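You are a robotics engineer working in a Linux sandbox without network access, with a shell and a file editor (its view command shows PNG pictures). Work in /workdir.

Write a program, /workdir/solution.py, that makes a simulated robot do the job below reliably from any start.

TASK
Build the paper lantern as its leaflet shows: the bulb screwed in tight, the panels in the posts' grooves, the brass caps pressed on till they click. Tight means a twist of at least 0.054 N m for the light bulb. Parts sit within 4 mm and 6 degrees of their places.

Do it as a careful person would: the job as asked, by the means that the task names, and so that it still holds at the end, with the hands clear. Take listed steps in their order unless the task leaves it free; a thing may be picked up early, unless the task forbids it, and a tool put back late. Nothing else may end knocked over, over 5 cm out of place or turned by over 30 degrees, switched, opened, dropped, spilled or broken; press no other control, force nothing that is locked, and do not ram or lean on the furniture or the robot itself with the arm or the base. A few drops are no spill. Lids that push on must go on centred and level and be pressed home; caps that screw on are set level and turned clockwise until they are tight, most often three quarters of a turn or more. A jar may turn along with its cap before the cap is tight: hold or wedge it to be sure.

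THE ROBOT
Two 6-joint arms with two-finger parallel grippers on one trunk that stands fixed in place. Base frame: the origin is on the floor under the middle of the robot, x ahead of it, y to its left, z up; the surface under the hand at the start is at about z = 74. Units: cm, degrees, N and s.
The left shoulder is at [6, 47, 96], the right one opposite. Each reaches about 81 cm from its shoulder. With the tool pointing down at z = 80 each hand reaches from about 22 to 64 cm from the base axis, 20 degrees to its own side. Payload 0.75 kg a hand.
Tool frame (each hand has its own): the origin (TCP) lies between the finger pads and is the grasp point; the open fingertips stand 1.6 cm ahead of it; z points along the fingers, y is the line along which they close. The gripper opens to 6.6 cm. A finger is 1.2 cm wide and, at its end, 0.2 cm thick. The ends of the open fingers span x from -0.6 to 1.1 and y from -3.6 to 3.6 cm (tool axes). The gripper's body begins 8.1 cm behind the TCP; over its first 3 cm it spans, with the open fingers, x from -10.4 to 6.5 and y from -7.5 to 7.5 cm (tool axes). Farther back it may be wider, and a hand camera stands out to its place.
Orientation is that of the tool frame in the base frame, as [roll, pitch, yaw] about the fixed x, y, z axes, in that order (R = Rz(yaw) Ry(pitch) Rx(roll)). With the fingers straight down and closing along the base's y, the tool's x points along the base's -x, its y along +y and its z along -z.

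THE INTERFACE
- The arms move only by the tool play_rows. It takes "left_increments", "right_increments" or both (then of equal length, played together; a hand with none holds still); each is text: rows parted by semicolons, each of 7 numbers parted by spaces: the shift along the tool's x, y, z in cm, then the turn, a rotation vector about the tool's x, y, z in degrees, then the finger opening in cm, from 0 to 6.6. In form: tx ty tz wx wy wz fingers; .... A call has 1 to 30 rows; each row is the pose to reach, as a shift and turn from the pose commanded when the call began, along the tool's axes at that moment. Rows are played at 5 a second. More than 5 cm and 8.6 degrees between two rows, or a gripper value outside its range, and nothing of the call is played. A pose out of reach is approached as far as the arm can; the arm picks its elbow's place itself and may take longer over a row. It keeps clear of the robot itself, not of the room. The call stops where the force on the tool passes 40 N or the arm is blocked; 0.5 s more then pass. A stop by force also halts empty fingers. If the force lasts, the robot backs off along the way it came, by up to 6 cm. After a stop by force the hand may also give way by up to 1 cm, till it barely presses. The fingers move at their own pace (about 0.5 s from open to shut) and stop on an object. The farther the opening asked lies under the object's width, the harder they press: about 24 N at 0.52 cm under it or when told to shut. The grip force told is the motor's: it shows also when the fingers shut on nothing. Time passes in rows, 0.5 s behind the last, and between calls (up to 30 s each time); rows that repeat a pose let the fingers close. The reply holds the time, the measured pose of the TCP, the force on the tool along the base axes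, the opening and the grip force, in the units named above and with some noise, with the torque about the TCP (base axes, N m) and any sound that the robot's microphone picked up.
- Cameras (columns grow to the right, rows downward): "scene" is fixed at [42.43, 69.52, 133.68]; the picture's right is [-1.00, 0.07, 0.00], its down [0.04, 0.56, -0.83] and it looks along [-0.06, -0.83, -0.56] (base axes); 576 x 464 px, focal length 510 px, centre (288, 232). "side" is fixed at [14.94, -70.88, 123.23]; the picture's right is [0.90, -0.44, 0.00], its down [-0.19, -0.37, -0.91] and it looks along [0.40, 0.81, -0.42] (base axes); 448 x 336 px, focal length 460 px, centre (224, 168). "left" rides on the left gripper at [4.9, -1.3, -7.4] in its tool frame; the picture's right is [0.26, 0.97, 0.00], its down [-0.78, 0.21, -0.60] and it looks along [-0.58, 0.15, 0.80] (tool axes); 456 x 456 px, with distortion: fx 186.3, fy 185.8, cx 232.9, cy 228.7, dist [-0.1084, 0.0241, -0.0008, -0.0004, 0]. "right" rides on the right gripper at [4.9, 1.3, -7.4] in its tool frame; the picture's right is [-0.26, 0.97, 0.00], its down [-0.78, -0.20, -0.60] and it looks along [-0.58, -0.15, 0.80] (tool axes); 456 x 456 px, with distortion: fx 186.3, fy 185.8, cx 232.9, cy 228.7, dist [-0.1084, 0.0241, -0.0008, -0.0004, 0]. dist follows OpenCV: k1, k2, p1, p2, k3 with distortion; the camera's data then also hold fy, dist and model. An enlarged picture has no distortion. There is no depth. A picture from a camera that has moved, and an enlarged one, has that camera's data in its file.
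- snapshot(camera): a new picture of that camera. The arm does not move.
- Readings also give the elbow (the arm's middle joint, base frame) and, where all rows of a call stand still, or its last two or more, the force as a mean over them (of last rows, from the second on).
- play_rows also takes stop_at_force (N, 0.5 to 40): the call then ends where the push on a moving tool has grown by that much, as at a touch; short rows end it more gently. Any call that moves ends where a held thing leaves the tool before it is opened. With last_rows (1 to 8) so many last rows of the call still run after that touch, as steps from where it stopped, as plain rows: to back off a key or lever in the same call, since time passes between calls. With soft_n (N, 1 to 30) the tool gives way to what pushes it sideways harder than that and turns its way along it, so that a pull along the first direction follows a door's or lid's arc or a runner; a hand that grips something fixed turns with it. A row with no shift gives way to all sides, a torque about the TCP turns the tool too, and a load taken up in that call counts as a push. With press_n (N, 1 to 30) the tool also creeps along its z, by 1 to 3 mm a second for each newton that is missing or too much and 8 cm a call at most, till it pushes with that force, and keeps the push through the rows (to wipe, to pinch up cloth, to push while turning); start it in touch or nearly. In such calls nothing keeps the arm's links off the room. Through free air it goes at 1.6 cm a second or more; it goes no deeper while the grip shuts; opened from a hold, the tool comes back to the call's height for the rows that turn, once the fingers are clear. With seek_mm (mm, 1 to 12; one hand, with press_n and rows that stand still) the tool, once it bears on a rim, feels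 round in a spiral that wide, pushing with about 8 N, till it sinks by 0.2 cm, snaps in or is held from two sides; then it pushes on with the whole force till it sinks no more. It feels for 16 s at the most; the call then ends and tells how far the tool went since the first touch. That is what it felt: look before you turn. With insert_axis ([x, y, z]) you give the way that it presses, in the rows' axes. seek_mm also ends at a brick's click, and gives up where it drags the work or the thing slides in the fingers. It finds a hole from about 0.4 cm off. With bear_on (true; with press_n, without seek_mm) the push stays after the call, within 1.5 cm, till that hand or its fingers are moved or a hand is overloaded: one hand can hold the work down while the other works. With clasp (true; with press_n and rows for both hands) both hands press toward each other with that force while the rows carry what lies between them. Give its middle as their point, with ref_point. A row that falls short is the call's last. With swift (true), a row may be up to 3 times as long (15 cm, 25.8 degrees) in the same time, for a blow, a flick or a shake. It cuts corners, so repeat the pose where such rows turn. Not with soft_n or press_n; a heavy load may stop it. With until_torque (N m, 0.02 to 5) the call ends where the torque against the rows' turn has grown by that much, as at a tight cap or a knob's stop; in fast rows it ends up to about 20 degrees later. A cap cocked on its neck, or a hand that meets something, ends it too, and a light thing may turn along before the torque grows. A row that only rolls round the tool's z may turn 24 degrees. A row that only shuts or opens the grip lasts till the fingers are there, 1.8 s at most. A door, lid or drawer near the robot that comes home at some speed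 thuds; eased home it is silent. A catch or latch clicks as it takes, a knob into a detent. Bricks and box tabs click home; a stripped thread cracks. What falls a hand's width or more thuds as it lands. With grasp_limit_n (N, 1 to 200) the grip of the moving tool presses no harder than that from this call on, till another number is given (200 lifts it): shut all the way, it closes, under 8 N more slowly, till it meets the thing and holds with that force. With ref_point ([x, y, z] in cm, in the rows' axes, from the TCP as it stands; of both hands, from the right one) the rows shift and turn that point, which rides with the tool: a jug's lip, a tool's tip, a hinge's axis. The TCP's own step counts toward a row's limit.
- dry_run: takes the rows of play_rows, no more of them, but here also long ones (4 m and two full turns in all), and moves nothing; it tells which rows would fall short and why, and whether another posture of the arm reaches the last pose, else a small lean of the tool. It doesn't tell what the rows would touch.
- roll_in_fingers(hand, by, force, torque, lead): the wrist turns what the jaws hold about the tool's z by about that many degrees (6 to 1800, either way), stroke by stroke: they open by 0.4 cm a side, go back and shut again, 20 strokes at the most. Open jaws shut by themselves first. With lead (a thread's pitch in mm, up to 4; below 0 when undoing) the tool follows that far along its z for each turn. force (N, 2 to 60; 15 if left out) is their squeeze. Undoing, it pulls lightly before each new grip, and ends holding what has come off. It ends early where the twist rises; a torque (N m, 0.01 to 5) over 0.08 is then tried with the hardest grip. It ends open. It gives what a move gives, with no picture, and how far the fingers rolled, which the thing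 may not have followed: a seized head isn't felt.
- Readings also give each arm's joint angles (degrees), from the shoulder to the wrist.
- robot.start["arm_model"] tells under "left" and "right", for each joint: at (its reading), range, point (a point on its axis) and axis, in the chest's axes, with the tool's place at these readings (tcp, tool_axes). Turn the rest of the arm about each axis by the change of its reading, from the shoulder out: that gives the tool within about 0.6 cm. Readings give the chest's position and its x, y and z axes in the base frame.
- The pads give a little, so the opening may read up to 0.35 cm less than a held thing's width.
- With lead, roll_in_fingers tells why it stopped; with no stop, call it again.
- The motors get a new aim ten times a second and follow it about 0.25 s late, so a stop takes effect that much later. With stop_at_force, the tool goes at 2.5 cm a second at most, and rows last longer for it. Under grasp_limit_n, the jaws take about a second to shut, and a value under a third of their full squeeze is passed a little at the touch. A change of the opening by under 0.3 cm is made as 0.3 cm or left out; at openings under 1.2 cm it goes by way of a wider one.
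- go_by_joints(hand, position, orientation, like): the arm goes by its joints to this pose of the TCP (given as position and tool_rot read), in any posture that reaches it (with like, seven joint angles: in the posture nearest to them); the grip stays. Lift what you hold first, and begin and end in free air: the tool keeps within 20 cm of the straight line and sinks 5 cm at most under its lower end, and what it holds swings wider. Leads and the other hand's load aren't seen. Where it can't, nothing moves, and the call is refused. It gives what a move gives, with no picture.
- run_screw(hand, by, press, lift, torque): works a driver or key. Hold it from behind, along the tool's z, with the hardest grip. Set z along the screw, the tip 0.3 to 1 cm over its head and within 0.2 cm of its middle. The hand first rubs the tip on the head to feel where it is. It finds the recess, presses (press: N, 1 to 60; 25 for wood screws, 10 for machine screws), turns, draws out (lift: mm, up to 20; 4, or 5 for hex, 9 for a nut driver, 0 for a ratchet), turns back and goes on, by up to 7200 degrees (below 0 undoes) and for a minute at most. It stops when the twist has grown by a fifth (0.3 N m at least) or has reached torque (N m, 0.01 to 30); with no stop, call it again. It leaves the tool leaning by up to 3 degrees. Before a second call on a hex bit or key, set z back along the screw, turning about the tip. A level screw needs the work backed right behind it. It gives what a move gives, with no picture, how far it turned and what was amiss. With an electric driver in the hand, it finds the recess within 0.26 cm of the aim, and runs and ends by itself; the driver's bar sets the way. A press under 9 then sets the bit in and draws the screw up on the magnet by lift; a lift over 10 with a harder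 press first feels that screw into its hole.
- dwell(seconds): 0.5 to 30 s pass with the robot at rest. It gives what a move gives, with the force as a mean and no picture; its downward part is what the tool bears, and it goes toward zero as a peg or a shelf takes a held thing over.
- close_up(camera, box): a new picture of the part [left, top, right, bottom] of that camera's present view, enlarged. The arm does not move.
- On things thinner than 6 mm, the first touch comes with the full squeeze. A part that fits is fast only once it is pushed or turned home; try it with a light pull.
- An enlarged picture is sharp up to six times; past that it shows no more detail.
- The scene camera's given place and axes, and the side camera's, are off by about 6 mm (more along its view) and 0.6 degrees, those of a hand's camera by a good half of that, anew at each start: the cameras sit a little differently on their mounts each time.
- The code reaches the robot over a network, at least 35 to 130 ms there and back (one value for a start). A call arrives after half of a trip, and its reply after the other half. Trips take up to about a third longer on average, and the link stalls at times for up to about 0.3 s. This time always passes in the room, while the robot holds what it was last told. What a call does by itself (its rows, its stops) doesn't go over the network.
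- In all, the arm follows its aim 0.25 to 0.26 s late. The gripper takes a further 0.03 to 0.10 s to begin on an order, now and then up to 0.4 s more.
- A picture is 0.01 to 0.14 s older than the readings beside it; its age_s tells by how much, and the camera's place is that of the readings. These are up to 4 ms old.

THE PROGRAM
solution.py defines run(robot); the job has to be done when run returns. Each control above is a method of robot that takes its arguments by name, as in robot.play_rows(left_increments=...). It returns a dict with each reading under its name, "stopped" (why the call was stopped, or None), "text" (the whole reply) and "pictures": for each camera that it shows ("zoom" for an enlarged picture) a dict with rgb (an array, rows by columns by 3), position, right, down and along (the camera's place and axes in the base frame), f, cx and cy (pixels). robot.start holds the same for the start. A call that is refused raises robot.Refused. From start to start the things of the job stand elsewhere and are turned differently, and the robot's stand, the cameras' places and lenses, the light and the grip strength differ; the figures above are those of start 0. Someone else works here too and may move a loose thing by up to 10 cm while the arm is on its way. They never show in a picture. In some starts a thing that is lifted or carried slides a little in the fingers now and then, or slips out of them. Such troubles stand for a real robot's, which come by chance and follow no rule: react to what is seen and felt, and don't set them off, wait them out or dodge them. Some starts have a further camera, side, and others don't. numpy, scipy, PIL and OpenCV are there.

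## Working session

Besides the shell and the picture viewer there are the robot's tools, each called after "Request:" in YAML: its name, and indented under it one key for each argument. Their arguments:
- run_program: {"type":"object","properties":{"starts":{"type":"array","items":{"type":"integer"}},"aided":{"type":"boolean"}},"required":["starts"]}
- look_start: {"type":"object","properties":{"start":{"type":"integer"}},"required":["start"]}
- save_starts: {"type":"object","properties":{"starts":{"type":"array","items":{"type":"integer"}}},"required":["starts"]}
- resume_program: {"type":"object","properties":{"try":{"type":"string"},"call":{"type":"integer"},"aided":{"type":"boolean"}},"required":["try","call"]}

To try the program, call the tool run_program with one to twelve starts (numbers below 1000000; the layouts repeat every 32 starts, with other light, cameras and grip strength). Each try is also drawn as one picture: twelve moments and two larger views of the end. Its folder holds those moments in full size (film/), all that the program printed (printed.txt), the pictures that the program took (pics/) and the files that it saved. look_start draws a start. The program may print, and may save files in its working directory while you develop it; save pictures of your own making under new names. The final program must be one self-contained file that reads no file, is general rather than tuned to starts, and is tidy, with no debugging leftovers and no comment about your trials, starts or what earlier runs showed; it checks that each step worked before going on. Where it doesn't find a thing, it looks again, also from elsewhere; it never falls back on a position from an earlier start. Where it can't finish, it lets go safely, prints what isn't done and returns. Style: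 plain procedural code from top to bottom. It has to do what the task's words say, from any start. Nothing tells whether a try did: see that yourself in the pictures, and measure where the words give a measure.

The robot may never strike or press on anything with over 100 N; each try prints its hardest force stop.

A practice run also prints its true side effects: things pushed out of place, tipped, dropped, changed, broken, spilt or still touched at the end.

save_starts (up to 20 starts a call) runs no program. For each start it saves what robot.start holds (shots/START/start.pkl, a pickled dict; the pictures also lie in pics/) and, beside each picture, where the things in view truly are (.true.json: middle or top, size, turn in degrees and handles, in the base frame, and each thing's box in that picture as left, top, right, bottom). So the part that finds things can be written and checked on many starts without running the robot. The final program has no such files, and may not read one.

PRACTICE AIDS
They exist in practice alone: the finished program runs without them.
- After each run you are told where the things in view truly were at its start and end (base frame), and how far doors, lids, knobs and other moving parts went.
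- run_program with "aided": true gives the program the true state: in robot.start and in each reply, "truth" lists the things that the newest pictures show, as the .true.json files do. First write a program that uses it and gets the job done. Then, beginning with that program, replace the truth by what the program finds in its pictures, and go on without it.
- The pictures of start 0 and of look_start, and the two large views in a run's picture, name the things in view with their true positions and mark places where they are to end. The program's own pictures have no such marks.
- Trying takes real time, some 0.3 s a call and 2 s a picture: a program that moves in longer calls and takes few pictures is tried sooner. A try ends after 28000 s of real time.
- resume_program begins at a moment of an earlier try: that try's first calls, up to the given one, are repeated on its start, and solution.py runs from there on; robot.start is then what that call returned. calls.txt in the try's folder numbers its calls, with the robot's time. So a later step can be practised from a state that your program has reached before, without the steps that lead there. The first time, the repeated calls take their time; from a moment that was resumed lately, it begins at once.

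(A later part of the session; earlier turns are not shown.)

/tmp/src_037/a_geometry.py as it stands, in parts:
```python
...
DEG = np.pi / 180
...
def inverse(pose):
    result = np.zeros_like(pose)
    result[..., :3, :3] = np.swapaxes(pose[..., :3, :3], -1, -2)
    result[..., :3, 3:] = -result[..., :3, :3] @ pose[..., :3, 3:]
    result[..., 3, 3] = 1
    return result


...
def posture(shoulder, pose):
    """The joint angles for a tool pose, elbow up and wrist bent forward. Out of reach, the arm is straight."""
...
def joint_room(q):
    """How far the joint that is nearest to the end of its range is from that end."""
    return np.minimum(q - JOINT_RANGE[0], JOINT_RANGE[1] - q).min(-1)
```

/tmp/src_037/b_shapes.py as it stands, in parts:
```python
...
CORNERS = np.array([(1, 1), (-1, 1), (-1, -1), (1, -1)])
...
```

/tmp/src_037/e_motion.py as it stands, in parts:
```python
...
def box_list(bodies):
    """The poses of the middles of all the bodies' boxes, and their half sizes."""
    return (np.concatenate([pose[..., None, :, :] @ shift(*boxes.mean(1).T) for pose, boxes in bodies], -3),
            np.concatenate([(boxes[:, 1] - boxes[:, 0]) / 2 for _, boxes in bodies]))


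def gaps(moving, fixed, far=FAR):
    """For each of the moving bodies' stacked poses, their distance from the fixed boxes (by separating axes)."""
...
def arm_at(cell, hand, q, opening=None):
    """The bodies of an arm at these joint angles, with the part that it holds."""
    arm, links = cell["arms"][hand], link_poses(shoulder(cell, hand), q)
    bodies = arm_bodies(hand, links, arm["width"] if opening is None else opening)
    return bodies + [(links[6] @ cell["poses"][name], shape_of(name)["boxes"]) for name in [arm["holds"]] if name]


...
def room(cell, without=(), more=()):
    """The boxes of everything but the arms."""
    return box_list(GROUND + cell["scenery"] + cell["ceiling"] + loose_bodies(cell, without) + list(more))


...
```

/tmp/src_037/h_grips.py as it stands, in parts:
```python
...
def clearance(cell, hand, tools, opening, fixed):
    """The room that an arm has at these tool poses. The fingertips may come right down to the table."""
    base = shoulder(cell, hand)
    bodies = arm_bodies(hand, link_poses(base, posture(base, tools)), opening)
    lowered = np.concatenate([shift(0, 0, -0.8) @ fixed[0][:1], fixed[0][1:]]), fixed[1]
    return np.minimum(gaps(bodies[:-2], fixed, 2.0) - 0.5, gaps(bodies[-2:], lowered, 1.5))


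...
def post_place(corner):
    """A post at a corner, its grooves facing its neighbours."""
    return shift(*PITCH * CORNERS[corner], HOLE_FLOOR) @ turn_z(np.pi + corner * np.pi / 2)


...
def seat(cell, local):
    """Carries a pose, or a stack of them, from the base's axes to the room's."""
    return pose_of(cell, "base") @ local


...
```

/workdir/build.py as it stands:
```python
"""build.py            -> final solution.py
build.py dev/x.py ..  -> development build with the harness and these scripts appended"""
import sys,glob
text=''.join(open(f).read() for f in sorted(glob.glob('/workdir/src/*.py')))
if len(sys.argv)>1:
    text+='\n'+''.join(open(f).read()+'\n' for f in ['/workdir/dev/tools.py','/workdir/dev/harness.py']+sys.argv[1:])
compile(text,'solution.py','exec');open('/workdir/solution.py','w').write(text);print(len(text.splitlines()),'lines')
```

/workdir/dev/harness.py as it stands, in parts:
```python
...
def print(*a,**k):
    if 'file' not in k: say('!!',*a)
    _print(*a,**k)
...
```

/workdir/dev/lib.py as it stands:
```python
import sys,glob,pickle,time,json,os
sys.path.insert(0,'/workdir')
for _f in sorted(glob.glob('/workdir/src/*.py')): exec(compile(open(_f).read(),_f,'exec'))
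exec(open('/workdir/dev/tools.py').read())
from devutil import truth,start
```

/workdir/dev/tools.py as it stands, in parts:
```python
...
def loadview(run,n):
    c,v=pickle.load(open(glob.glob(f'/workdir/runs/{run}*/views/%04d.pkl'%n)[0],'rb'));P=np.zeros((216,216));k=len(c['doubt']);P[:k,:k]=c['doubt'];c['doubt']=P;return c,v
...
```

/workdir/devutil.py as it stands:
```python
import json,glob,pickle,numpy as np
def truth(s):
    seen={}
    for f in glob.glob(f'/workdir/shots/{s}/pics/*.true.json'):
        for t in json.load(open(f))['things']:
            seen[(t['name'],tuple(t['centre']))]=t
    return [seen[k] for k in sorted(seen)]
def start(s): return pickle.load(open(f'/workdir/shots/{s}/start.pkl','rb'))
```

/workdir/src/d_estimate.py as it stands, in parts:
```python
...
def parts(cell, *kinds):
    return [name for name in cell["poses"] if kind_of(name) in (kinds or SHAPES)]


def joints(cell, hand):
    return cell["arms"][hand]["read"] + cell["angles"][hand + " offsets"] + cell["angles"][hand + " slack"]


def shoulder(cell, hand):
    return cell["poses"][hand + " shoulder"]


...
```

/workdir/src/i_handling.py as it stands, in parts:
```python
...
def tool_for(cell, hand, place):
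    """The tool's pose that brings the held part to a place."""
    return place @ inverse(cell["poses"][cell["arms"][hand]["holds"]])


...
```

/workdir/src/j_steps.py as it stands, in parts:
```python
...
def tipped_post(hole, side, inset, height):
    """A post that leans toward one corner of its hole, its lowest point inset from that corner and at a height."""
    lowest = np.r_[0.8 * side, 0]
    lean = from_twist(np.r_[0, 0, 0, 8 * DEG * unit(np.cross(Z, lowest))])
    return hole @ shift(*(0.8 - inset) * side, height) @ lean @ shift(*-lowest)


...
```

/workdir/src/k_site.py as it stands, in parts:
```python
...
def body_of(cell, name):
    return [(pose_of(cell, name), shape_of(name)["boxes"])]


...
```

```bash
cd /workdir && cat > /tmp/a7.py <<'EOF'
exec(open('/workdir/dev/lib.py').read())
cell,_=loadview('044_start55',222);hand='left'
hole=seat(cell,post_place(cell['bound for']))
order=np.argsort(CORNERS @ (inverse(hole) @ tool_for(cell, hand, hole))[:2, 2])
for side in CORNERS[order]:
    tools=tool_for(cell,hand,np.array([tipped_post(hole,side,.3,h) for h in (3.5,2.5,1.6)]+[hole]))
    print(side,clearance(cell,hand,tools,1.6,room(cell)).round(2),(joint_room(posture(shoulder(cell,hand),tools))/DEG).round(0))
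B=arm_at(cell,hand,joints(cell,hand)[None])
for n in parts(cell):
    g=[round(float(gaps([b],box_list(body_of(cell,n)))[0]),1) for b in B]
    if min(g)<2.5: print(n,g)
print('scen',[round(float(gaps([b],box_list(cell['scenery']))[0]),1) for b in B],'other',[round(float(gaps([b],box_list(arm_at(cell,'right',joints(cell,'right'))))[0]),1) for b in B])
EOF
python3 /tmp/a7.py; awk -F'[][ ]' '$2>=205 && $2<=246' runs/044_start55/log.txt | grep -v " see " | cut -c1-170; ./vw 044_start55 3 420 220 222 231
```

```text
[1 1] [1.23 0.88 0.55 1.45] [29. 28. 28. 26.]
[-1  1] [1.22 0.9  0.84 1.45] [18. 18. 17. 26.]
[ 1 -1] [1.26 0.92 0.91 1.45] [36. 35. 35. 26.]
[-1 -1] [1.28 0.94 0.93 1.45] [27. 26. 26. 26.]
post 1 [6.0, 6.0, 6.0, 1.3, 4.5, 4.5, 6.0]
post 3 [6.0, 6.0, 6.0, 0.2, -0.1, -0.1, -1.6]
panel 3 [6.0, 6.0, 6.0, 6.0, 3.3, 2.8, 1.7]
scen [6.0, 6.0, 6.0, 6.0, 6.0, 6.0, 6.0] other [6.0, 6.0, 6.0, 6.0, 6.0, 6.0, 6.0]
[207 399s]   -> line_up base sd 0.043 mm [55.1 54.5 39.1] deg [  -7.3    4.6 -178.3]
[208 401s]   -> hover mm [-0.1  0.5 -0.9] deg [-0.1 -0.   0.2]
[209 403s]   -> ease_in mm [0.5 2.3 2.9] deg [ 0.4 -0.2 -0.5] F [ 0.68 -0.42 -1.2 ] read [-12.4   6.6   5.1]
[210 407s]   -> ease_in mm [-0.8  7.3  5.9] deg [ 0.9  0.5 -0.3] F [ 0.34 -0.21 -1.5 ] read [10.4 -5.7  4.2]
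[211 408s]   -> ease_in mm [-0.6 -0.9 -1. ] deg [-0.3 -0.1  0.2] F [0. 0. 0.] read [ 2.9 -0.9 -3.9]
[222 432s]   -> line_up base sd 0.042 mm [55.9 63.6 56.6] deg [   7.6   16.8 -178.4]
[224 436s]   -> hover mm [-0.7  5.8 10.1] deg [ 0.6  0.8 -0.6]
[225 437s]   -> ease_in mm [ 2.7 18.4 11.6] deg [ 1.8  0.8 -0.8] F [-0.42 -0.68 -1.2 ] read [ 0.6 -3.5 18.7]
[226 439s]   -> ease_in mm [ 1.5 24.  13.9] deg [ 1.8  1.4 -1.3] F [-0.21 -0.34 -1.5 ] read [-0.9 -3.5 18.1]
[227 440s]   -> ease_in mm [-3.  -1.2  1.9] deg [ 0.1 -0.   0.3] F [0. 0. 0.] read [-1.4  1.9 -2.9]
[232 447s]   -> line_up base sd 0.045 mm [53.8 93.1 33.6] deg [  6.2 -39.8 174.3]
[234 451s]   -> hover mm [ 0.5 -0.  -1.4] deg [-0.  -0.2 -0.1]
[235 452s]   -> ease_in mm [-1.4  3.8  1. ] deg [ 0.7  0.2 -0.1] F [ 0.68 -0.41 -1.2 ] read [-8.1  2.9  1.3]
[236 456s]   -> ease_in mm [-0.9  3.5 -0.6] deg [ 0.4  0.2 -0. ] F [ 0.34 -0.21 -1.5 ] read [11.  -3.6 -2.1]
[237 457s]   -> ease_in mm [-0.5  0.5 -1.5] deg [-0.1  0.1 -0.2] F [-0.  -0.  -1.5] read [ 2.5 -0.5  2.8]
[238 458s]   -> ease_in mm [-1.1 -1.8  0.1] deg [-0.2  0.  -0.2] F [-0. -0. -3.] read [ 1.8 -0.9  7.6]
[239 458s]   -> line_up base sd 0.085 mm [53.5 54.3  8.4] deg [  1.5   0.8 179.5]
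[239 458s] let_go left post 3 [54.95 31.73 74.87] yaw -166.9 tilt 1.1 lean -4 az -91
[242 461s]   -> is_seated post 3 0 True mm [ 0.3  0.2 -0.2] deg [ 0.3  0.4 -0.5]
[242 461s] CHECKPOINT fit_next 3
[242 461s] ===== fit_next post
[242 461s] pick_up left post 4 lean 30 az -87 at [0.26 0.   9.65] [35.27 43.42 74.02] yaw -87.8 tilt 0.3
```

View /tmp/m.png

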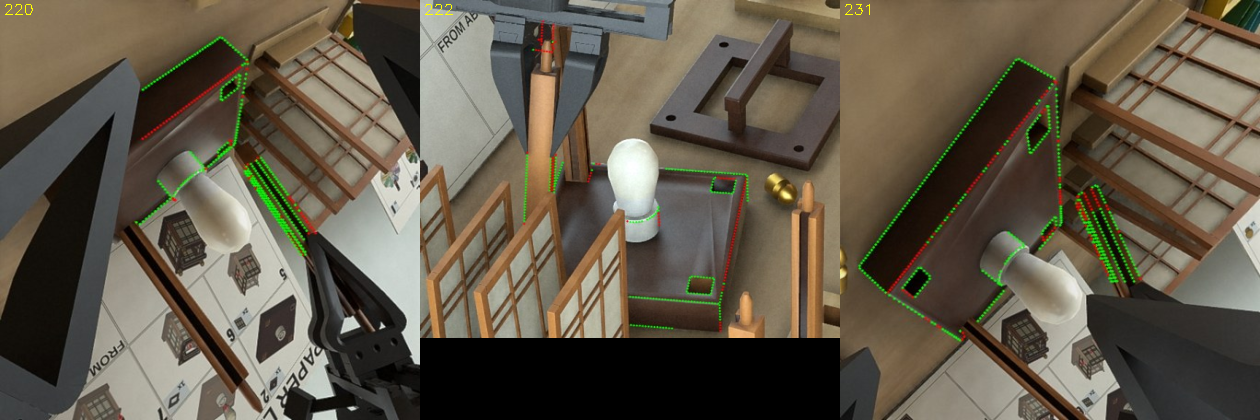

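```bash
cd /workdir && python3 build.py && timeout 570 ./mockall 19 18 26 17 1 10 | sed -E 's/[LR]:(post|cap)[^ ]* [0-9]\([^)]*\)>\([^)]*\)//g' | tr -s ' ' | cut -c1-520
```

```text
3000 lines
1 t128 len3242 SITE (45.5,-18.0|60) -41.4 t81 R:cap 1(0,-93)>[43,-34](0,-109) R:base(0,-87)>[46,-18](0,-55) R:bulb(21,-109)>[32,-29](21,120) R:bulb(19,-60)>(-60,60) R:panel 1(20,90)>(20,60) R:panel 2(30,90)>(30,60) R:panel 3(50,90)>(50,-30) L:panel 4(70,-90)>(70,-30) R:frame(10,-112)>(10,150) !! The lantern is built.
10 t148 len4198 SITE (33.0,-9.0|30) -37.9 t70 R:bulb(-1,96)>[55,-32](-1,60) R:cap 3(10,99)>[36,-21](10,0) L:base(15,-70)>[33,-9](15,-45) R:bulb(-9,-120)>(70,120) L:panel 4(40,-90)>(40,-60) L:panel 3(30,-90)>(30,-60) R:panel 1(50,90)>(50,30) R:panel 2(60,90)>(60,30) R:frame(10,161)>(10,30) L:cap 1(0,-16)>[43,3](0,-26) L:cap 2(-20,-162)>[47,2](-20,-30) !! The lantern is built.
17 t115 len3493 SITE (45.5,-13.5|0) -49.0 t73 R:cap 4(40,37)>[33,-31](40,-60) R:base(0,-50)>[46,-14](0,-35) R:bulb(38,-37)>(-44,77) R:panel 1(-20,90)>(-20,0) R:panel 2(-30,90)>(-30,0) R:panel 3(40,90)>(40,90) L:panel 4(-60,-90)>(-60,-90) R:frame(10,-97)>(10,90) R:cap 1(-20,101)>[44,-32](-20,-30) R:cap 3(-20,46)>[49,-27](-20,150) !! The lantern is built.
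18 t103 len3737 SITE (42.0,-3.5|0) -23.8 t55 R:base(0,-92)>[42,-4](0,-107) R:bulb(-29,132)>(50,90) L:panel 4(-40,-90)>(-40,0) L:panel 3(-30,-90)>(-30,-90) R:panel 1(-40,90)>(-40,0) L:panel 2(60,-90)>(60,-90) R:frame(20,12)>(20,90) R:cap 4(20,-30)>[35,-21](20,-30) R:cap 2(30,93)>[38,-22](30,-30) !! The lantern is built.
19 t61 len3533 SITE (30.0,-9.0|0) -31.8 t10 R:frame(10,-16)>[57,-24](10,60) R:cap 2(0,52)>[44,-21](0,-135) R:base(30,30)>[30,-9](30,30) R:bulb(-24,103)>(60,90) L:panel 3(-30,-90)>(-30,-90) L:panel 4(-40,-90)>(-40,0) L:panel 2(-40,-90)>(-40,-90) R:panel 1(50,90)>(50,0) R:frame(10,60)>(10,0) !! The lantern is built.
26 t130 len4007 SITE (31.5,-5.5|75) -32.8 t37 R:cap 3(-20,-171)>[54,-7](-20,90) R:bulb(-3,-46)>[27,-25](-3,-177) L:base(15,-52)>[32,-6](15,-75) R:bulb(17,-116)>(-70,120) L:panel 2(-20,90)>(-20,-105) L:panel 4(-20,-90)>(-20,-15) L:panel 3(-50,-90)>(-50,-105) L:panel 1(60,-90)>(60,-15) R:frame(10,-93)>(10,-15) L:cap 1(-10,-119)>[40,10](-10,180) R:cap 2(0,-53)>[55,-18](0,146) L:cap 4(50,2)>[56,5](50,0) !! The lantern is built.
```

```bash
cd /workdir
python3 build.py dev/s_full.py
```

```text
3200 lines
```

Request:
run_program:
  starts: [81,82,83,90,87,9,10,107,108,109,110,111]

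```text
start 81: the program did not end by itself; ended at 241 s after 112 calls; force stops 0; side effects: none; picture: runs/045_start81/film.png
truly, at the start (base frame, cm): lantern base middle [49.4, -19.3, 76.4], turned -80.0 degrees; lantern post middle [35.5, 3.3, 82.8], turned -90.0 degrees; lantern post middle [35.5, -1.9, 82.8], turned 90.0 degrees; lantern post middle [35.5, -7.1, 82.8], turned 0.0 degrees; lantern post middle [35.5, -12.3, 82.8], turned -90.0 degrees; paper panel middle [47.3, 0.0, 81.1], turned -90.0 degrees; paper panel middle [51.7, 0.0, 81.1], turned -90.0 degrees; paper panel middle [55.3, 0.0, 81.1], turned -90.0 degrees; paper panel middle [59.7, 0.0, 81.1], turned -90.0 degrees; lantern top frame middle [48.1, -37.4, 76.3], turned 83.0 degrees; light bulb middle [33.8, -43.7, 75.5], turned -18.0 degrees; brass post cap middle [37.1, -25.3, 74.8], turned 101.0 degrees; brass post cap middle [41.4, 4.9, 74.8], turned 79.0 degrees; brass post cap middle [62.6, -22.8, 74.8], turned 136.0 degrees; brass post cap middle [65.8, -8.9, 74.8], turned -98.0 degrees; yellow valve middle [36.6, -49.2, 78.2], turned -90.0 degrees
truly, at the end (base frame, cm): lantern base middle [45.4, -17.9, 76.4], turned -119.0 degrees; lantern post middle [35.5, 3.3, 82.8], turned -90.0 degrees; lantern post middle [35.5, -1.9, 82.8], turned 90.0 degrees; lantern post middle [35.5, -7.1, 82.8], turned 0.0 degrees; lantern post middle [35.5, -12.3, 82.8], turned -90.0 degrees; paper panel middle [47.3, 0.0, 81.1], turned -90.0 degrees; paper panel middle [51.7, 0.0, 81.1], turned -90.0 degrees; paper panel middle [55.3, 0.0, 81.1], turned -90.0 degrees; paper panel middle [59.7, 0.0, 81.1], turned -90.0 degrees; lantern top frame middle [48.1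, -37.4, 76.3], turned 83.0 degrees; light bulb middle [33.8, -43.7, 75.5], turned -18.0 degrees; brass post cap middle [37.1, -25.3, 74.8], turned 101.0 degrees; brass post cap middle [41.4, 4.9, 74.8], turned 79.0 degrees; brass post cap middle [62.6, -22.8, 74.8], turned 136.0 degrees; brass post cap middle [61.9, -43.2, 74.8], turned 30.0 degrees; white valve middle [42.2, -49.2, 78.2], turned -90.0 degrees

start 82: the program ran to its end; ended at 1235 s after 686 calls; force stops 0; side effects: none; picture: runs/045_start82/film.png
truly, at the start (base frame, cm): lantern base middle [45.1, -6.9, 76.4], turned -92.0 degrees; lantern post middle [30.5, 13.3, 82.8], turned -90.0 degrees; lantern post middle [30.5, 8.1, 82.8], turned 90.0 degrees; lantern post middle [30.5, 2.9, 82.8], turned 0.0 degrees; lantern post middle [30.5, -2.3, 82.8], turned -90.0 degrees; paper panel middle [42.3, 10.0, 81.1], turned -90.0 degrees; paper panel middle [46.7, 10.0, 81.1], turned -90.0 degrees; paper panel middle [50.3, 10.0, 81.1], turned -90.0 degrees; paper panel middle [54.7, 10.0, 81.1], turned -90.0 degrees; lantern top frame middle [45.0, -24.8, 76.3], turned -168.0 degrees; light bulb middle [30.4, -19.8, 75.5], turned 132.0 degrees; brass post cap middle [61.2, -21.2, 74.8], turned -30.0 degrees; brass post cap middle [60.6, -13.9, 74.8], turned 156.0 degrees; brass post cap middle [31.5, -9.1, 74.8], turned 93.0 degrees; brass post cap middle [25.6, -13.1, 74.8], turned -77.0 degrees; white valve middle [37.2, -39.3, 78.2], turned -90.0 degrees
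truly, at the end (base frame, cm): lantern base middle [41.3, -3.7, 76.4], turned -92.0 degrees; lantern post middle [36.0, 1.8, 83.6], turned -92.0 degrees; lantern post middle [46.8, 1.5, 83.6], turned 178.0 degrees; lantern post middle [46.5, -9.3, 83.6], turned 88.0 degrees; lantern post middle [35.7, -9.0, 83.6], turned -2.0 degrees; paper panel middle [41.1, -9.1, 83.5], turned 178.0 degrees; paper panel middle [35.9, -3.5, 83.5], turned -92.0 degrees; paper panel middle [46.7, -4.0, 83.5], turned -92.0 degrees; paper panel middle [41.4, 1.7, 83.5], turned -2.0 degrees; lantern top frame middle [41.3, -3.8, 92.6], turned 178.0 degrees; light bulb middle [41.3, -3.7, 80.7], turned -97.0 degrees; brass post cap middle [46.8, 1.4, 92.7], turned 164.0 degrees; brass post cap middle [35.7, -8.9, 92.7], turned -155.0 degrees; brass post cap middle [36.0, 1.8, 92.7], turned 165.0 degrees; brass post cap middle [46.5, -9.3, 92.7], turned -171.0 degrees; yellow valve middle [31.6, -39.3, 78.2], turned -90.0 degrees
Trouble: cap 1 is not where it was.
The lantern is built.

start 83: the program ran to its end; ended at 1024 s after 585 calls; force stops 0; side effects: none; picture: runs/045_start83/film.png
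truly, at the start (base frame, cm): lantern base middle [50.0, 0.8, 76.4], turned 180.0 degrees; lantern post middle [30.5, 18.3, 82.8], turned -90.0 degrees; lantern post middle [30.5, 13.1, 82.8], turned 90.0 degrees; lantern post middle [30.5, 7.9, 82.8], turned 0.0 degrees; lantern post middle [30.5, 2.7, 82.8], turned -90.0 degrees; paper panel middle [42.3, 15.0, 81.1], turned -90.0 degrees; paper panel middle [46.7, 15.0, 81.1], turned -90.0 degrees; paper panel middle [50.3, 15.0, 81.1], turned -90.0 degrees; paper panel middle [54.7, 15.0, 81.1], turned -90.0 degrees; lantern top frame middle [44.7, -16.9, 76.3], turned 164.0 degrees; light bulb middle [36.4, 6.2, 75.5], turned 137.0 degrees; brass post cap middle [35.6, 11.8, 74.8], turned 158.0 degrees; brass post cap middle [40.5, -28.3, 74.8], turned 133.0 degrees; brass post cap middle [61.4, -8.6, 74.8], turned -128.0 degrees; brass post cap middle [38.5, -5.2, 74.8], turned 52.0 degrees; yellow valve middle [31.6, -34.2, 78.2], turned -90.0 degrees
truly, at the end (base frame, cm): lantern base middle [29.5, -9.3, 76.4], turned 179.0 degrees; lantern post middle [24.2, -3.9, 83.6], turned -90.0 degrees; lantern post middle [24.1, -14.7, 83.6], turned -1.0 degrees; lantern post middle [34.9, -14.8, 83.6], turned 90.0 degrees; lantern post middle [35.0, -4.0, 83.6], turned 180.0 degrees; paper panel middle [29.4, -14.7, 83.5], turned 179.0 degrees; paper panel middle [29.6, -3.9, 83.5], turned -1.0 degrees; paper panel middle [24.1, -9.2, 83.5], turned -91.0 degrees; paper panel middle [34.9, -9.4, 83.5], turned -91.0 degrees; lantern top frame middle [29.5, -9.3, 92.6], turned -1.0 degrees; light bulb middle [29.5, -9.3, 80.7], turned -138.0 degrees; brass post cap middle [35.0, -4.0, 92.7], turned 52.0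 degrees; brass post cap middle [34.9, -14.8, 92.7], turned -45.0 degrees; brass post cap middle [24.2, -3.9, 92.7], turned -167.0 degrees; brass post cap middle [24.1, -14.7, 92.7], turned -78.0 degrees; yellow valve middle [31.6, -34.2, 78.2], turned -90.0 degrees
The lantern is built.

start 90: the program ran to its end; ended at 1470 s after 729 calls; force stops 0; side effects: lantern cap is still touched; picture: runs/045_start90/film.png
truly, at the start (base frame, cm): lantern base middle [50.2, 2.0, 76.4], turned 8.0 degrees; lantern post middle [30.5, 23.3, 82.8], turned -90.0 degrees; lantern post middle [30.5, 18.1, 82.8], turned 90.0 degrees; lantern post middle [30.5, 12.9, 82.8], turned 0.0 degrees; lantern post middle [30.5, 7.7, 82.8], turned -90.0 degrees; paper panel middle [42.3, 20.0, 81.1], turned -90.0 degrees; paper panel middle [46.7, 20.0, 81.1], turned -90.0 degrees; paper panel middle [50.3, 20.0, 81.1], turned -90.0 degrees; paper panel middle [54.7, 20.0, 81.1], turned -90.0 degrees; lantern top frame middle [48.4, -17.3, 76.3], turned -93.0 degrees; light bulb middle [35.5, -2.8, 75.5], turned 71.0 degrees; brass post cap middle [38.0, -11.7, 74.8], turned 9.0 degrees; brass post cap middle [36.6, 9.9, 74.8], turned -119.0 degrees; brass post cap middle [63.5, 10.8, 74.8], turned 92.0 degrees; brass post cap middle [37.2, -22.2, 74.8], turned -53.0 degrees; teal cassette case middle [39.8, 80.6, 79.8], turned -90.0 degrees
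truly, at the end (base frame, cm): lantern base middle [29.7, -7.1, 76.4], turned 0.0 degrees; lantern post middle [24.3, -1.8, 83.6], turned -90.0 degrees; lantern post middle [24.4, -12.5, 83.6], turned 0.0 degrees; lantern post middle [35.1, -12.5, 83.6], turned 90.0 degrees; lantern post middle [35.1, -1.7, 83.6], turned -180.0 degrees; paper panel middle [29.8, -12.5, 83.5], turned -180.0 degrees; paper panel middle [29.7, -1.8, 83.5], turned -179.0 degrees; paper panel middle [24.4, -7.2, 83.5], turned -90.0 degrees; paper panel middle [35.1, -7.2, 83.5], turned -89.0 degrees; lantern top frame middle [48.1, -17.5, 76.3], turned -90.0 degrees; light bulb middle [29.7, -7.1, 80.7], turned -58.0 degrees; brass post cap middle [13.3, -35.4, 118.8], turned 16.0 degrees; brass post cap middle [36.6, 9.9, 74.8], turned -119.0 degrees; brass post cap middle [63.5, 10.8, 74.8], turned 92.0 degrees; brass post cap middle [37.2, -22.2, 74.8], turned -53.0 degrees; tube shield middle [31.6, -34.8, 78.3], turned 90.0 degrees
Trouble: frame is not seen in the hand.
Trouble: frame is not seen in the hand.
Trouble: cap 4 is not found.
Trouble: cap 4 is not found.
Trouble: cap 4 is not found.
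Trouble: cap 4 is not found.
Trouble: cap 4 is not found.
Stopped: a step has failed again and again.
Stopped: cap 4 is not found.
Not done: frame, cap.

start 87: the program ran to its end; ended at 995 s after 560 calls; force stops 0; side effects: none; picture: runs/045_start87/film.png
truly, at the start (base frame, cm): lantern base middle [55.6, 21.7, 76.4], turned 13.0 degrees; lantern post middle [35.5, 43.3, 82.8], turned -90.0 degrees; lantern post middle [35.5, 38.1, 82.8], turned 90.0 degrees; lantern post middle [35.5, 32.9, 82.8], turned 0.0 degrees; lantern post middle [35.5, 27.7, 82.8], turned -90.0 degrees; paper panel middle [47.3, 40.0, 81.1], turned -90.0 degrees; paper panel middle [51.7, 40.0, 81.1], turned -90.0 degrees; paper panel middle [55.3, 40.0, 81.1], turned -90.0 degrees; paper panel middle [59.7, 40.0, 81.1], turned -90.0 degrees; lantern top frame middle [53.7, 2.3, 76.3], turned -89.0 degrees; light bulb middle [37.1, 22.2, 75.5], turned 14.0 degrees; brass post cap middle [39.5, 5.9, 74.8], turned -29.0 degrees; brass post cap middle [30.7, -4.0, 74.8], turned -167.0 degrees; brass post cap middle [43.5, 15.4, 74.8], turned 148.0 degrees; brass post cap middle [33.0, 7.4, 74.8], turned 117.0 degrees; yellow valve middle [36.6, -9.3, 78.2], turned -90.0 degrees
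truly, at the end (base frame, cm): lantern base middle [52.5, 25.5, 76.4], turned 15.0 degrees; lantern post middle [48.7, 18.8, 83.6], turned 15.0 degrees; lantern post middle [56.4, 32.2, 83.6], turned -165.0 degrees; lantern post middle [45.9, 29.3, 83.6], turned -75.0 degrees; lantern post middle [59.1, 21.7, 83.6], turned 105.0 degrees; paper panel middle [57.7, 26.9, 83.5], turned -75.0 degrees; paper panel middle [53.9, 20.3, 83.5], turned 15.0 degrees; paper panel middle [47.3, 24.2, 83.5], turned -76.0 degrees; paper panel middle [51.1, 30.7, 83.5], turned 15.0 degrees; lantern top frame middle [52.5, 25.5, 92.6], turned -75.0 degrees; light bulb middle [52.5, 25.5, 80.7], turned -140.0 degrees; brass post cap middle [48.6, 18.8, 92.7], turned -177.0 degrees; brass post cap middle [56.4, 32.2, 92.7], turned 77.0 degrees; brass post cap middle [45.9, 29.3, 92.7], turned 106.0 degrees; brass post cap middle [59.1, 21.7, 92.7], turned 98.0 degrees
The lantern is built.

start 9: the program ran to its end; ended at 1090 s after 656 calls; force stops 0; side effects: none; picture: runs/045_start9/film.png
truly, at the start (base frame, cm): lantern base middle [56.0, -16.3, 76.4], turned -125.0 degrees; lantern post middle [35.5, 3.3, 82.8], turned -90.0 degrees; lantern post middle [35.5, -1.9, 82.8], turned 90.0 degrees; lantern post middle [35.5, -7.1, 82.8], turned 0.0 degrees; lantern post middle [35.5, -12.3, 82.8], turned -90.0 degrees; paper panel middle [47.3, 0.0, 81.1], turned -90.0 degrees; paper panel middle [51.7, 0.0, 81.1], turned -90.0 degrees; paper panel middle [55.3, 0.0, 81.1], turned -90.0 degrees; paper panel middle [59.7, 0.0, 81.1], turned -90.0 degrees; lantern top frame middle [52.6, -35.4, 76.3], turned -96.0 degrees; light bulb middle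 [38.5, -26.8, 75.5], turned -121.0 degrees; brass post cap middle [41.8, -11.8, 74.8], turned -69.0 degrees; brass post cap middle [42.4, 5.2, 74.8], turned -109.0 degrees; brass post cap middle [34.2, 11.9, 74.8], turned 117.0 degrees; brass post cap middle [42.2, -1.0, 74.8], turned 20.0 degrees; white valve middle [42.2, -49.3, 78.2], turned -90.0 degrees
truly, at the end (base frame, cm): lantern base middle [35.7, -27.5, 76.4], turned -108.0 degrees; lantern post middle [32.2, -20.7, 83.6], turned -108.0 degrees; lantern post middle [28.8, -31.0, 83.6], turned -18.0 degrees; lantern post middle [42.5, -24.0, 83.6], turned 162.0 degrees; lantern post middle [39.1, -34.3, 83.6], turned 72.0 degrees; paper panel middle [30.5, -25.8, 83.5], turned -108.0 degrees; paper panel middle [34.0, -32.6, 83.5], turned -18.0 degrees; paper panel middle [40.8, -29.2, 83.5], turned -108.0 degrees; paper panel middle [37.3, -22.4, 83.5], turned 162.0 degrees; lantern top frame middle [35.7, -27.5, 92.6], turned 72.0 degrees; light bulb middle [35.7, -27.5, 80.7], turned -119.0 degrees; brass post cap middle [42.5, -24.0, 92.7], turned -93.0 degrees; brass post cap middle [39.1, -34.3, 92.7], turned -68.0 degrees; brass post cap middle [32.2, -20.7, 92.7], turned 77.0 degrees; brass post cap middle [28.8, -31.0, 92.7], turned 163.0 degrees
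Trouble: frame is no longer in the hand.
The lantern is built.

start 10: the program ran to its end; ended at 1235 s after 663 calls; force stops 0; side effects: none; picture: runs/045_start10/film.png
truly, at the start (base frame, cm): lantern base middle [47.3, 0.6, 76.4], turned -175.0 degrees; lantern post middle [30.5, 18.3, 82.8], turned -90.0 degrees; lantern post middle [30.5, 13.1, 82.8], turned 90.0 degrees; lantern post middle [30.5, 7.9, 82.8], turned 0.0 degrees; lantern post middle [30.5, 2.7, 82.8], turned -90.0 degrees; paper panel middle [42.3, 15.0, 81.1], turned -90.0 degrees; paper panel middle [46.7, 15.0, 81.1], turned -90.0 degrees; paper panel middle [50.3, 15.0, 81.1], turned -90.0 degrees; paper panel middle [54.7, 15.0, 81.1], turned -90.0 degrees; lantern top frame middle [47.6, -21.9, 76.3], turned -19.0 degrees; light bulb middle [31.4, -8.0, 75.5], turned -84.0 degrees; brass post cap middle [30.0, 26.5, 74.8], turned -31.0 degrees; brass post cap middle [35.3, 5.5, 74.8], turned -87.0 degrees; brass post cap middle [37.6, -10.4, 74.8], turned 99.0 degrees; brass post cap middle [53.8, -10.2, 74.8], turned -179.0 degrees; yellow valve middle [31.6, -34.3, 78.2], turned -90.0 degrees
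truly, at the end (base frame, cm): lantern base middle [32.3, -9.3, 76.4], turned 179.0 degrees; lantern post middle [26.7, -14.6, 83.6], turned -1.0 degrees; lantern post middle [26.9, -3.8, 83.6], turned -91.0 degrees; lantern post middle [37.6, -14.8, 83.6], turned 89.0 degrees; lantern post middle [37.8, -4.0, 83.6], turned 179.0 degrees; paper panel middle [32.2, -14.7, 83.5], turned 179.0 degrees; paper panel middle [26.9, -9.2, 83.5], turned -91.0 degrees; paper panel middle [37.7, -9.4, 83.5], turned -91.0 degrees; paper panel middle [32.4, -3.9, 83.5], turned -1.0 degrees; lantern top frame middle [32.3, -9.3, 92.6], turned 89.0 degrees; light bulb middle [32.3, -9.3, 80.7], turned -37.0 degrees; brass post cap middle [37.8, -4.0, 92.7], turned 57.0 degrees; brass post cap middle [26.9, -3.8, 92.7], turned 99.0 degrees; brass post cap middle [37.6, -14.8, 92.7], turned -62.0 degrees; brass post cap middle [26.7, -14.6, 92.7], turned -143.0 degrees; yellow valve middle [31.6, -34.3, 78.2], turned -90.0 degrees
The lantern is built.

start 107: the program ran to its end; ended at 1048 s after 583 calls; force stops 0; side effects: none; picture: runs/045_start107/film.png
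truly, at the start (base frame, cm): lantern base middle [52.7, 3.0, 76.4], turned 27.0 degrees; lantern post middle [35.5, 23.3, 82.8], turned -90.0 degrees; lantern post middle [35.5, 18.1, 82.8], turned 90.0 degrees; lantern post middle [35.5, 12.9, 82.8], turned 0.0 degrees; lantern post middle [35.5, 7.7, 82.8], turned -90.0 degrees; paper panel middle [47.3, 20.0, 81.1], turned -90.0 degrees; paper panel middle [51.7, 20.0, 81.1], turned -90.0 degrees; paper panel middle [55.3, 20.0, 81.1], turned -90.0 degrees; paper panel middle [59.7, 20.0, 81.1], turned -90.0 degrees; lantern top frame middle [58.6, -17.8, 76.3], turned -104.0 degrees; light bulb middle [31.4, -21.2, 75.5], turned -94.0 degrees; brass post cap middle [43.3, -9.9, 74.8], turned -25.0 degrees; brass post cap middle [34.1, -9.7, 74.8], turned -156.0 degrees; brass post cap middle [40.7, 1.0, 74.8], turned -93.0 degrees; brass post cap middle [44.3, -21.7, 74.8], turned -77.0 degrees; yellow valve middle [36.6, -29.3, 78.2], turned -90.0 degrees
truly, at the end (base frame, cm): lantern base middle [46.9, 6.5, 76.4], turned 0.0 degrees; lantern post middle [52.3, 11.9, 83.6], turned 180.0 degrees; lantern post middle [52.2, 1.1, 83.6], turned 89.0 degrees; lantern post middle [41.5, 11.9, 83.6], turned -90.0 degrees; lantern post middle [41.4, 1.1, 83.6], turned 0.0 degrees; paper panel middle [46.9, 11.9, 83.5], turned 179.0 degrees; paper panel middle [41.5, 6.5, 83.5], turned -90.0 degrees; paper panel middle [52.2, 6.5, 83.5], turned -90.0 degrees; paper panel middle [46.8, 1.1, 83.5], turned 0.0 degrees; lantern top frame middle [46.9, 6.5, 92.6], turned -90.0 degrees; light bulb middle [46.9, 6.5, 80.7], turned -84.0 degrees; brass post cap middle [52.2, 1.1, 92.7], turned -81.0 degrees; brass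 post cap middle [41.5, 11.9, 92.7], turned -94.0 degrees; brass post cap middle [52.3, 11.9, 92.7], turned 176.0 degrees; brass post cap middle [41.4, 1.1, 92.7], turned 179.0 degrees; tube shield middle [36.6, -34.8, 78.3], turned 90.0 degrees
Trouble: cap 4 is not where it was.
The lantern is built.

start 108: the program ran to its end; ended at 1108 s after 613 calls; force stops 1, the hardest at 43 N; side effects: none; picture: runs/045_start108/film.png
truly, at the start (base frame, cm): lantern base middle [51.8, -2.5, 76.4], turned 150.0 degrees; lantern post middle [30.5, 18.3, 82.8], turned -90.0 degrees; lantern post middle [30.5, 13.1, 82.8], turned 90.0 degrees; lantern post middle [30.5, 7.9, 82.8], turned 0.0 degrees; lantern post middle [30.5, 2.7, 82.8], turned -90.0 degrees; paper panel middle [42.3, 15.0, 81.1], turned -90.0 degrees; paper panel middle [46.7, 15.0, 81.1], turned -90.0 degrees; paper panel middle [50.3, 15.0, 81.1], turned -90.0 degrees; paper panel middle [54.7, 15.0, 81.1], turned -90.0 degrees; lantern top frame middle [54.6, -23.7, 76.3], turned -98.0 degrees; light bulb middle [36.7, -28.1, 75.5], turned -79.0 degrees; brass post cap middle [36.0, 8.3, 74.8], turned 7.0 degrees; brass post cap middle [32.1, -17.7, 74.8], turned 87.0 degrees; brass post cap middle [36.4, -0.3, 74.8], turned -51.0 degrees; brass post cap middle [35.2, -9.4, 74.8], turned 171.0 degrees; white valve middle [37.2, -34.2, 78.2], turned -90.0 degrees
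truly, at the end (base frame, cm): lantern base middle [41.8, -3.3, 76.4], turned 178.0 degrees; lantern post middle [36.2, -8.5, 83.6], turned -2.0 degrees; lantern post middle [47.3, 2.0, 83.6], turned 178.0 degrees; lantern post middle [47.0, -8.8, 83.6], turned 88.0 degrees; lantern post middle [36.5, 2.3, 83.6], turned -91.0 degrees; paper panel middle [41.6, -8.7, 83.5], turned 179.0 degrees; paper panel middle [36.4, -3.1, 83.5], turned -92.0 degrees; paper panel middle [41.9, 2.1, 83.5], turned -1.0 degrees; paper panel middle [47.2, -3.4, 83.5], turned -91.0 degrees; lantern top frame middle [41.7, -3.3, 92.6], turned -2.0 degrees; light bulb middle [41.8, -3.3, 80.7], turned -114.0 degrees; brass post cap middle [47.3, 2.0, 92.7], turned 53.0 degrees; brass post cap middle [36.2, -8.5, 92.7], turned -167.0 degrees; brass post cap middle [36.5, 2.3, 92.7], turned -105.0 degrees; brass post cap middle [47.0, -8.8, 92.7], turned -46.0 degrees; yellow valve middle [31.6, -34.2, 78.2], turned -90.0 degrees
The lantern is built.

start 109: the program ran to its end; ended at 1232 s after 713 calls; force stops 0; side effects: none; picture: runs/045_start109/film.png
truly, at the start (base frame, cm): lantern base middle [50.0, -0.4, 76.4], turned 179.0 degrees; lantern post middle [35.5, 23.3, 82.8], turned -90.0 degrees; lantern post middle [35.5, 18.1, 82.8], turned 90.0 degrees; lantern post middle [35.5, 12.9, 82.8], turned 0.0 degrees; lantern post middle [35.5, 7.7, 82.8], turned -90.0 degrees; paper panel middle [47.3, 20.0, 81.1], turned -90.0 degrees; paper panel middle [51.7, 20.0, 81.1], turned -90.0 degrees; paper panel middle [55.3, 20.0, 81.1], turned -90.0 degrees; paper panel middle [59.7, 20.0, 81.1], turned -90.0 degrees; lantern top frame middle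 [53.1, -17.3, 76.3], turned 9.0 degrees; light bulb middle [29.3, -25.6, 75.5], turned -150.0 degrees; brass post cap middle [30.6, 0.2, 74.8], turned 121.0 degrees; brass post cap middle [37.6, 1.0, 74.8], turned 24.0 degrees; brass post cap middle [28.3, 15.4, 74.8], turned 30.0 degrees; brass post cap middle [62.3, -5.6, 74.8], turned 78.0 degrees; carousel column middle [33.5, 63.0, 77.6], turned 90.0 degrees
truly, at the end (base frame, cm): lantern base middle [45.8, 4.8, 76.4], turned 179.0 degrees; lantern post middle [51.3, 10.1, 83.6], turned 178.0 degrees; lantern post middle [51.0, -0.8, 83.6], turned 88.0 degrees; lantern post middle [40.2, -0.5, 83.6], turned -1.0 degrees; lantern post middle [40.5, 10.3, 83.6], turned -92.0 degrees; paper panel middle [51.2, 4.6, 83.5], turned -92.0 degrees; paper panel middle [40.4, 4.8, 83.5], turned -92.0 degrees; paper panel middle [45.9, 10.2, 83.5], turned -1.0 degrees; paper panel middle [45.5, -0.6, 83.5], turned -1.0 degrees; lantern top frame middle [45.8, 4.8, 92.6], turned 89.0 degrees; light bulb middle [45.8, 4.8, 80.7], turned -94.0 degrees; brass post cap middle [40.5, 10.3, 92.7], turned -74.0 degrees; brass post cap middle [51.0, -0.8, 92.7], turned -91.0 degrees; brass post cap middle [51.3, 10.1, 92.7], turned 72.0 degrees; brass post cap middle [40.2, -0.5, 92.7], turned 153.0 degrees; tube shield middle [36.6, -34.8, 78.3], turned 90.0 degrees
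Trouble: cap 3 is no longer in the hand.
The lantern is built.

start 110: the program ran to its end; ended at 1097 s after 585 calls; force stops 0; side effects: none; picture: runs/045_start110/film.png
truly, at the start (base frame, cm): lantern base middle [48.0, -2.2, 76.4], turned -92.0 degrees; lantern post middle [30.5, 18.3, 82.8], turned -90.0 degrees; lantern post middle [30.5, 13.1, 82.8], turned 90.0 degrees; lantern post middle [30.5, 7.9, 82.8], turned 0.0 degrees; lantern post middle [30.5, 2.7, 82.8], turned -90.0 degrees; paper panel middle [42.3, 15.0, 81.1], turned -90.0 degrees; paper panel middle [46.7, 15.0, 81.1], turned -90.0 degrees; paper panel middle [50.3, 15.0, 81.1], turned -90.0 degrees; paper panel middle [54.7, 15.0, 81.1], turned -90.0 degrees; lantern top frame middle [52.6, -21.3, 76.3], turned -173.0 degrees; light bulb middle [39.5, -24.4, 75.5], turned -67.0 degrees; brass post cap middle [27.9, 32.7, 74.8], turned 4.0 degrees; brass post cap middle [30.9, -5.8, 74.8], turned 115.0 degrees; brass post cap middle [60.6, 0.8, 74.8], turned 99.0 degrees; brass post cap middle [31.2, -17.9, 74.8], turned -138.0 degrees; carousel platter middle [44.5, 36.5, 76.3], turned -90.0 degrees
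truly, at the end (base frame, cm): lantern base middle [39.8, -2.3, 76.4], turned -105.0 degrees; lantern post middle [36.0, 4.4, 83.6], turned -105.0 degrees; lantern post middle [43.7, -8.9, 83.6], turned 75.0 degrees; lantern post middle [46.4, 1.6, 83.6], turned 166.0 degrees; lantern post middle [33.2, -6.1, 83.6], turned -15.0 degrees; paper panel middle [38.4, -7.5, 83.5], turned -15.0 degrees; paper panel middle [45.0, -3.7, 83.5], turned -105.0 degrees; paper panel middle [41.2, 3.0, 83.5], turned -15.0 degrees; paper panel middle [34.6, -0.8, 83.5], turned -105.0 degrees; lantern top frame middle [39.8, -2.2, 92.6], turned -105.0 degrees; light bulb middle [39.8, -2.3, 80.7], turned -96.0 degrees; brass post cap middle [35.9, 4.4, 92.7], turned 104.0 degrees; brass post cap middle [46.4, 1.6, 92.7], turned -76.0 degrees; brass post cap middle [33.2, -6.1, 92.7], turned 84.0 degrees; brass post cap middle [43.7, -8.9, 92.7], turned -42.0 degrees; yellow valve middle [31.6, -34.3, 78.2], turned -90.0 degrees
The lantern is built.

start 111: the program ran to its end; ended at 1150 s after 651 calls; force stops 0; side effects: none; picture: runs/045_start111/film.png
truly, at the start (base frame, cm): lantern base middle [40.8, 0.3, 76.4], turned 174.0 degrees; lantern post middle [30.5, 23.3, 82.8], turned -90.0 degrees; lantern post middle [30.5, 18.1, 82.8], turned 90.0 degrees; lantern post middle [30.5, 12.9, 82.8], turned 0.0 degrees; lantern post middle [30.5, 7.7, 82.8], turned -90.0 degrees; paper panel middle [42.3, 20.0, 81.1], turned -90.0 degrees; paper panel middle [46.7, 20.0, 81.1], turned -90.0 degrees; paper panel middle [50.3, 20.0, 81.1], turned -90.0 degrees; paper panel middle [54.7, 20.0, 81.1], turned -90.0 degrees; lantern top frame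 middle [51.2, -18.0, 76.3], turned -166.0 degrees; light bulb middle [58.9, 4.7, 75.5], turned -24.0 degrees; brass post cap middle [25.6, -2.0, 74.8], turned 65.0 degrees; brass post cap middle [38.4, -12.2, 74.8], turned 103.0 degrees; brass post cap middle [60.3, -4.4, 74.8], turned 159.0 degrees; brass post cap middle [27.2, -9.4, 74.8], turned -122.0 degrees; yellow valve middle [31.6, -29.3, 78.2], turned -90.0 degrees
truly, at the end (base frame, cm): lantern base middle [40.5, 6.4, 76.4], turned 180.0 degrees; lantern post middle [46.0, 11.8, 83.6], turned 180.0 degrees; lantern post middle [35.2, 11.9, 83.6], turned -91.0 degrees; lantern post middle [45.9, 1.0, 83.6], turned 90.0 degrees; lantern post middle [35.1, 1.1, 83.6], turned 0.0 degrees; paper panel middle [45.9, 6.4, 83.5], turned -91.0 degrees; paper panel middle [40.5, 11.8, 83.5], turned 0.0 degrees; paper panel middle [40.5, 1.0, 83.5], turned 0.0 degrees; paper panel middle [35.1, 6.5, 83.5], turned -90.0 degrees; lantern top frame middle [40.6, 6.4, 92.6], turned -90.0 degrees; light bulb middle [40.5, 6.4, 80.7], turned -101.0 degrees; brass post cap middle [46.0, 11.9, 92.7], turned 73.0 degrees; brass post cap middle [35.0, 1.0, 92.7], turned -149.0 degrees; brass post cap middle [35.2, 11.9, 92.7], turned -162.0 degrees; brass post cap middle [45.9, 1.0, 92.7], turned -94.0 degrees; tube shield middle [31.6, -34.8, 78.3], turned 90.0 degrees
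The lantern is built.
```

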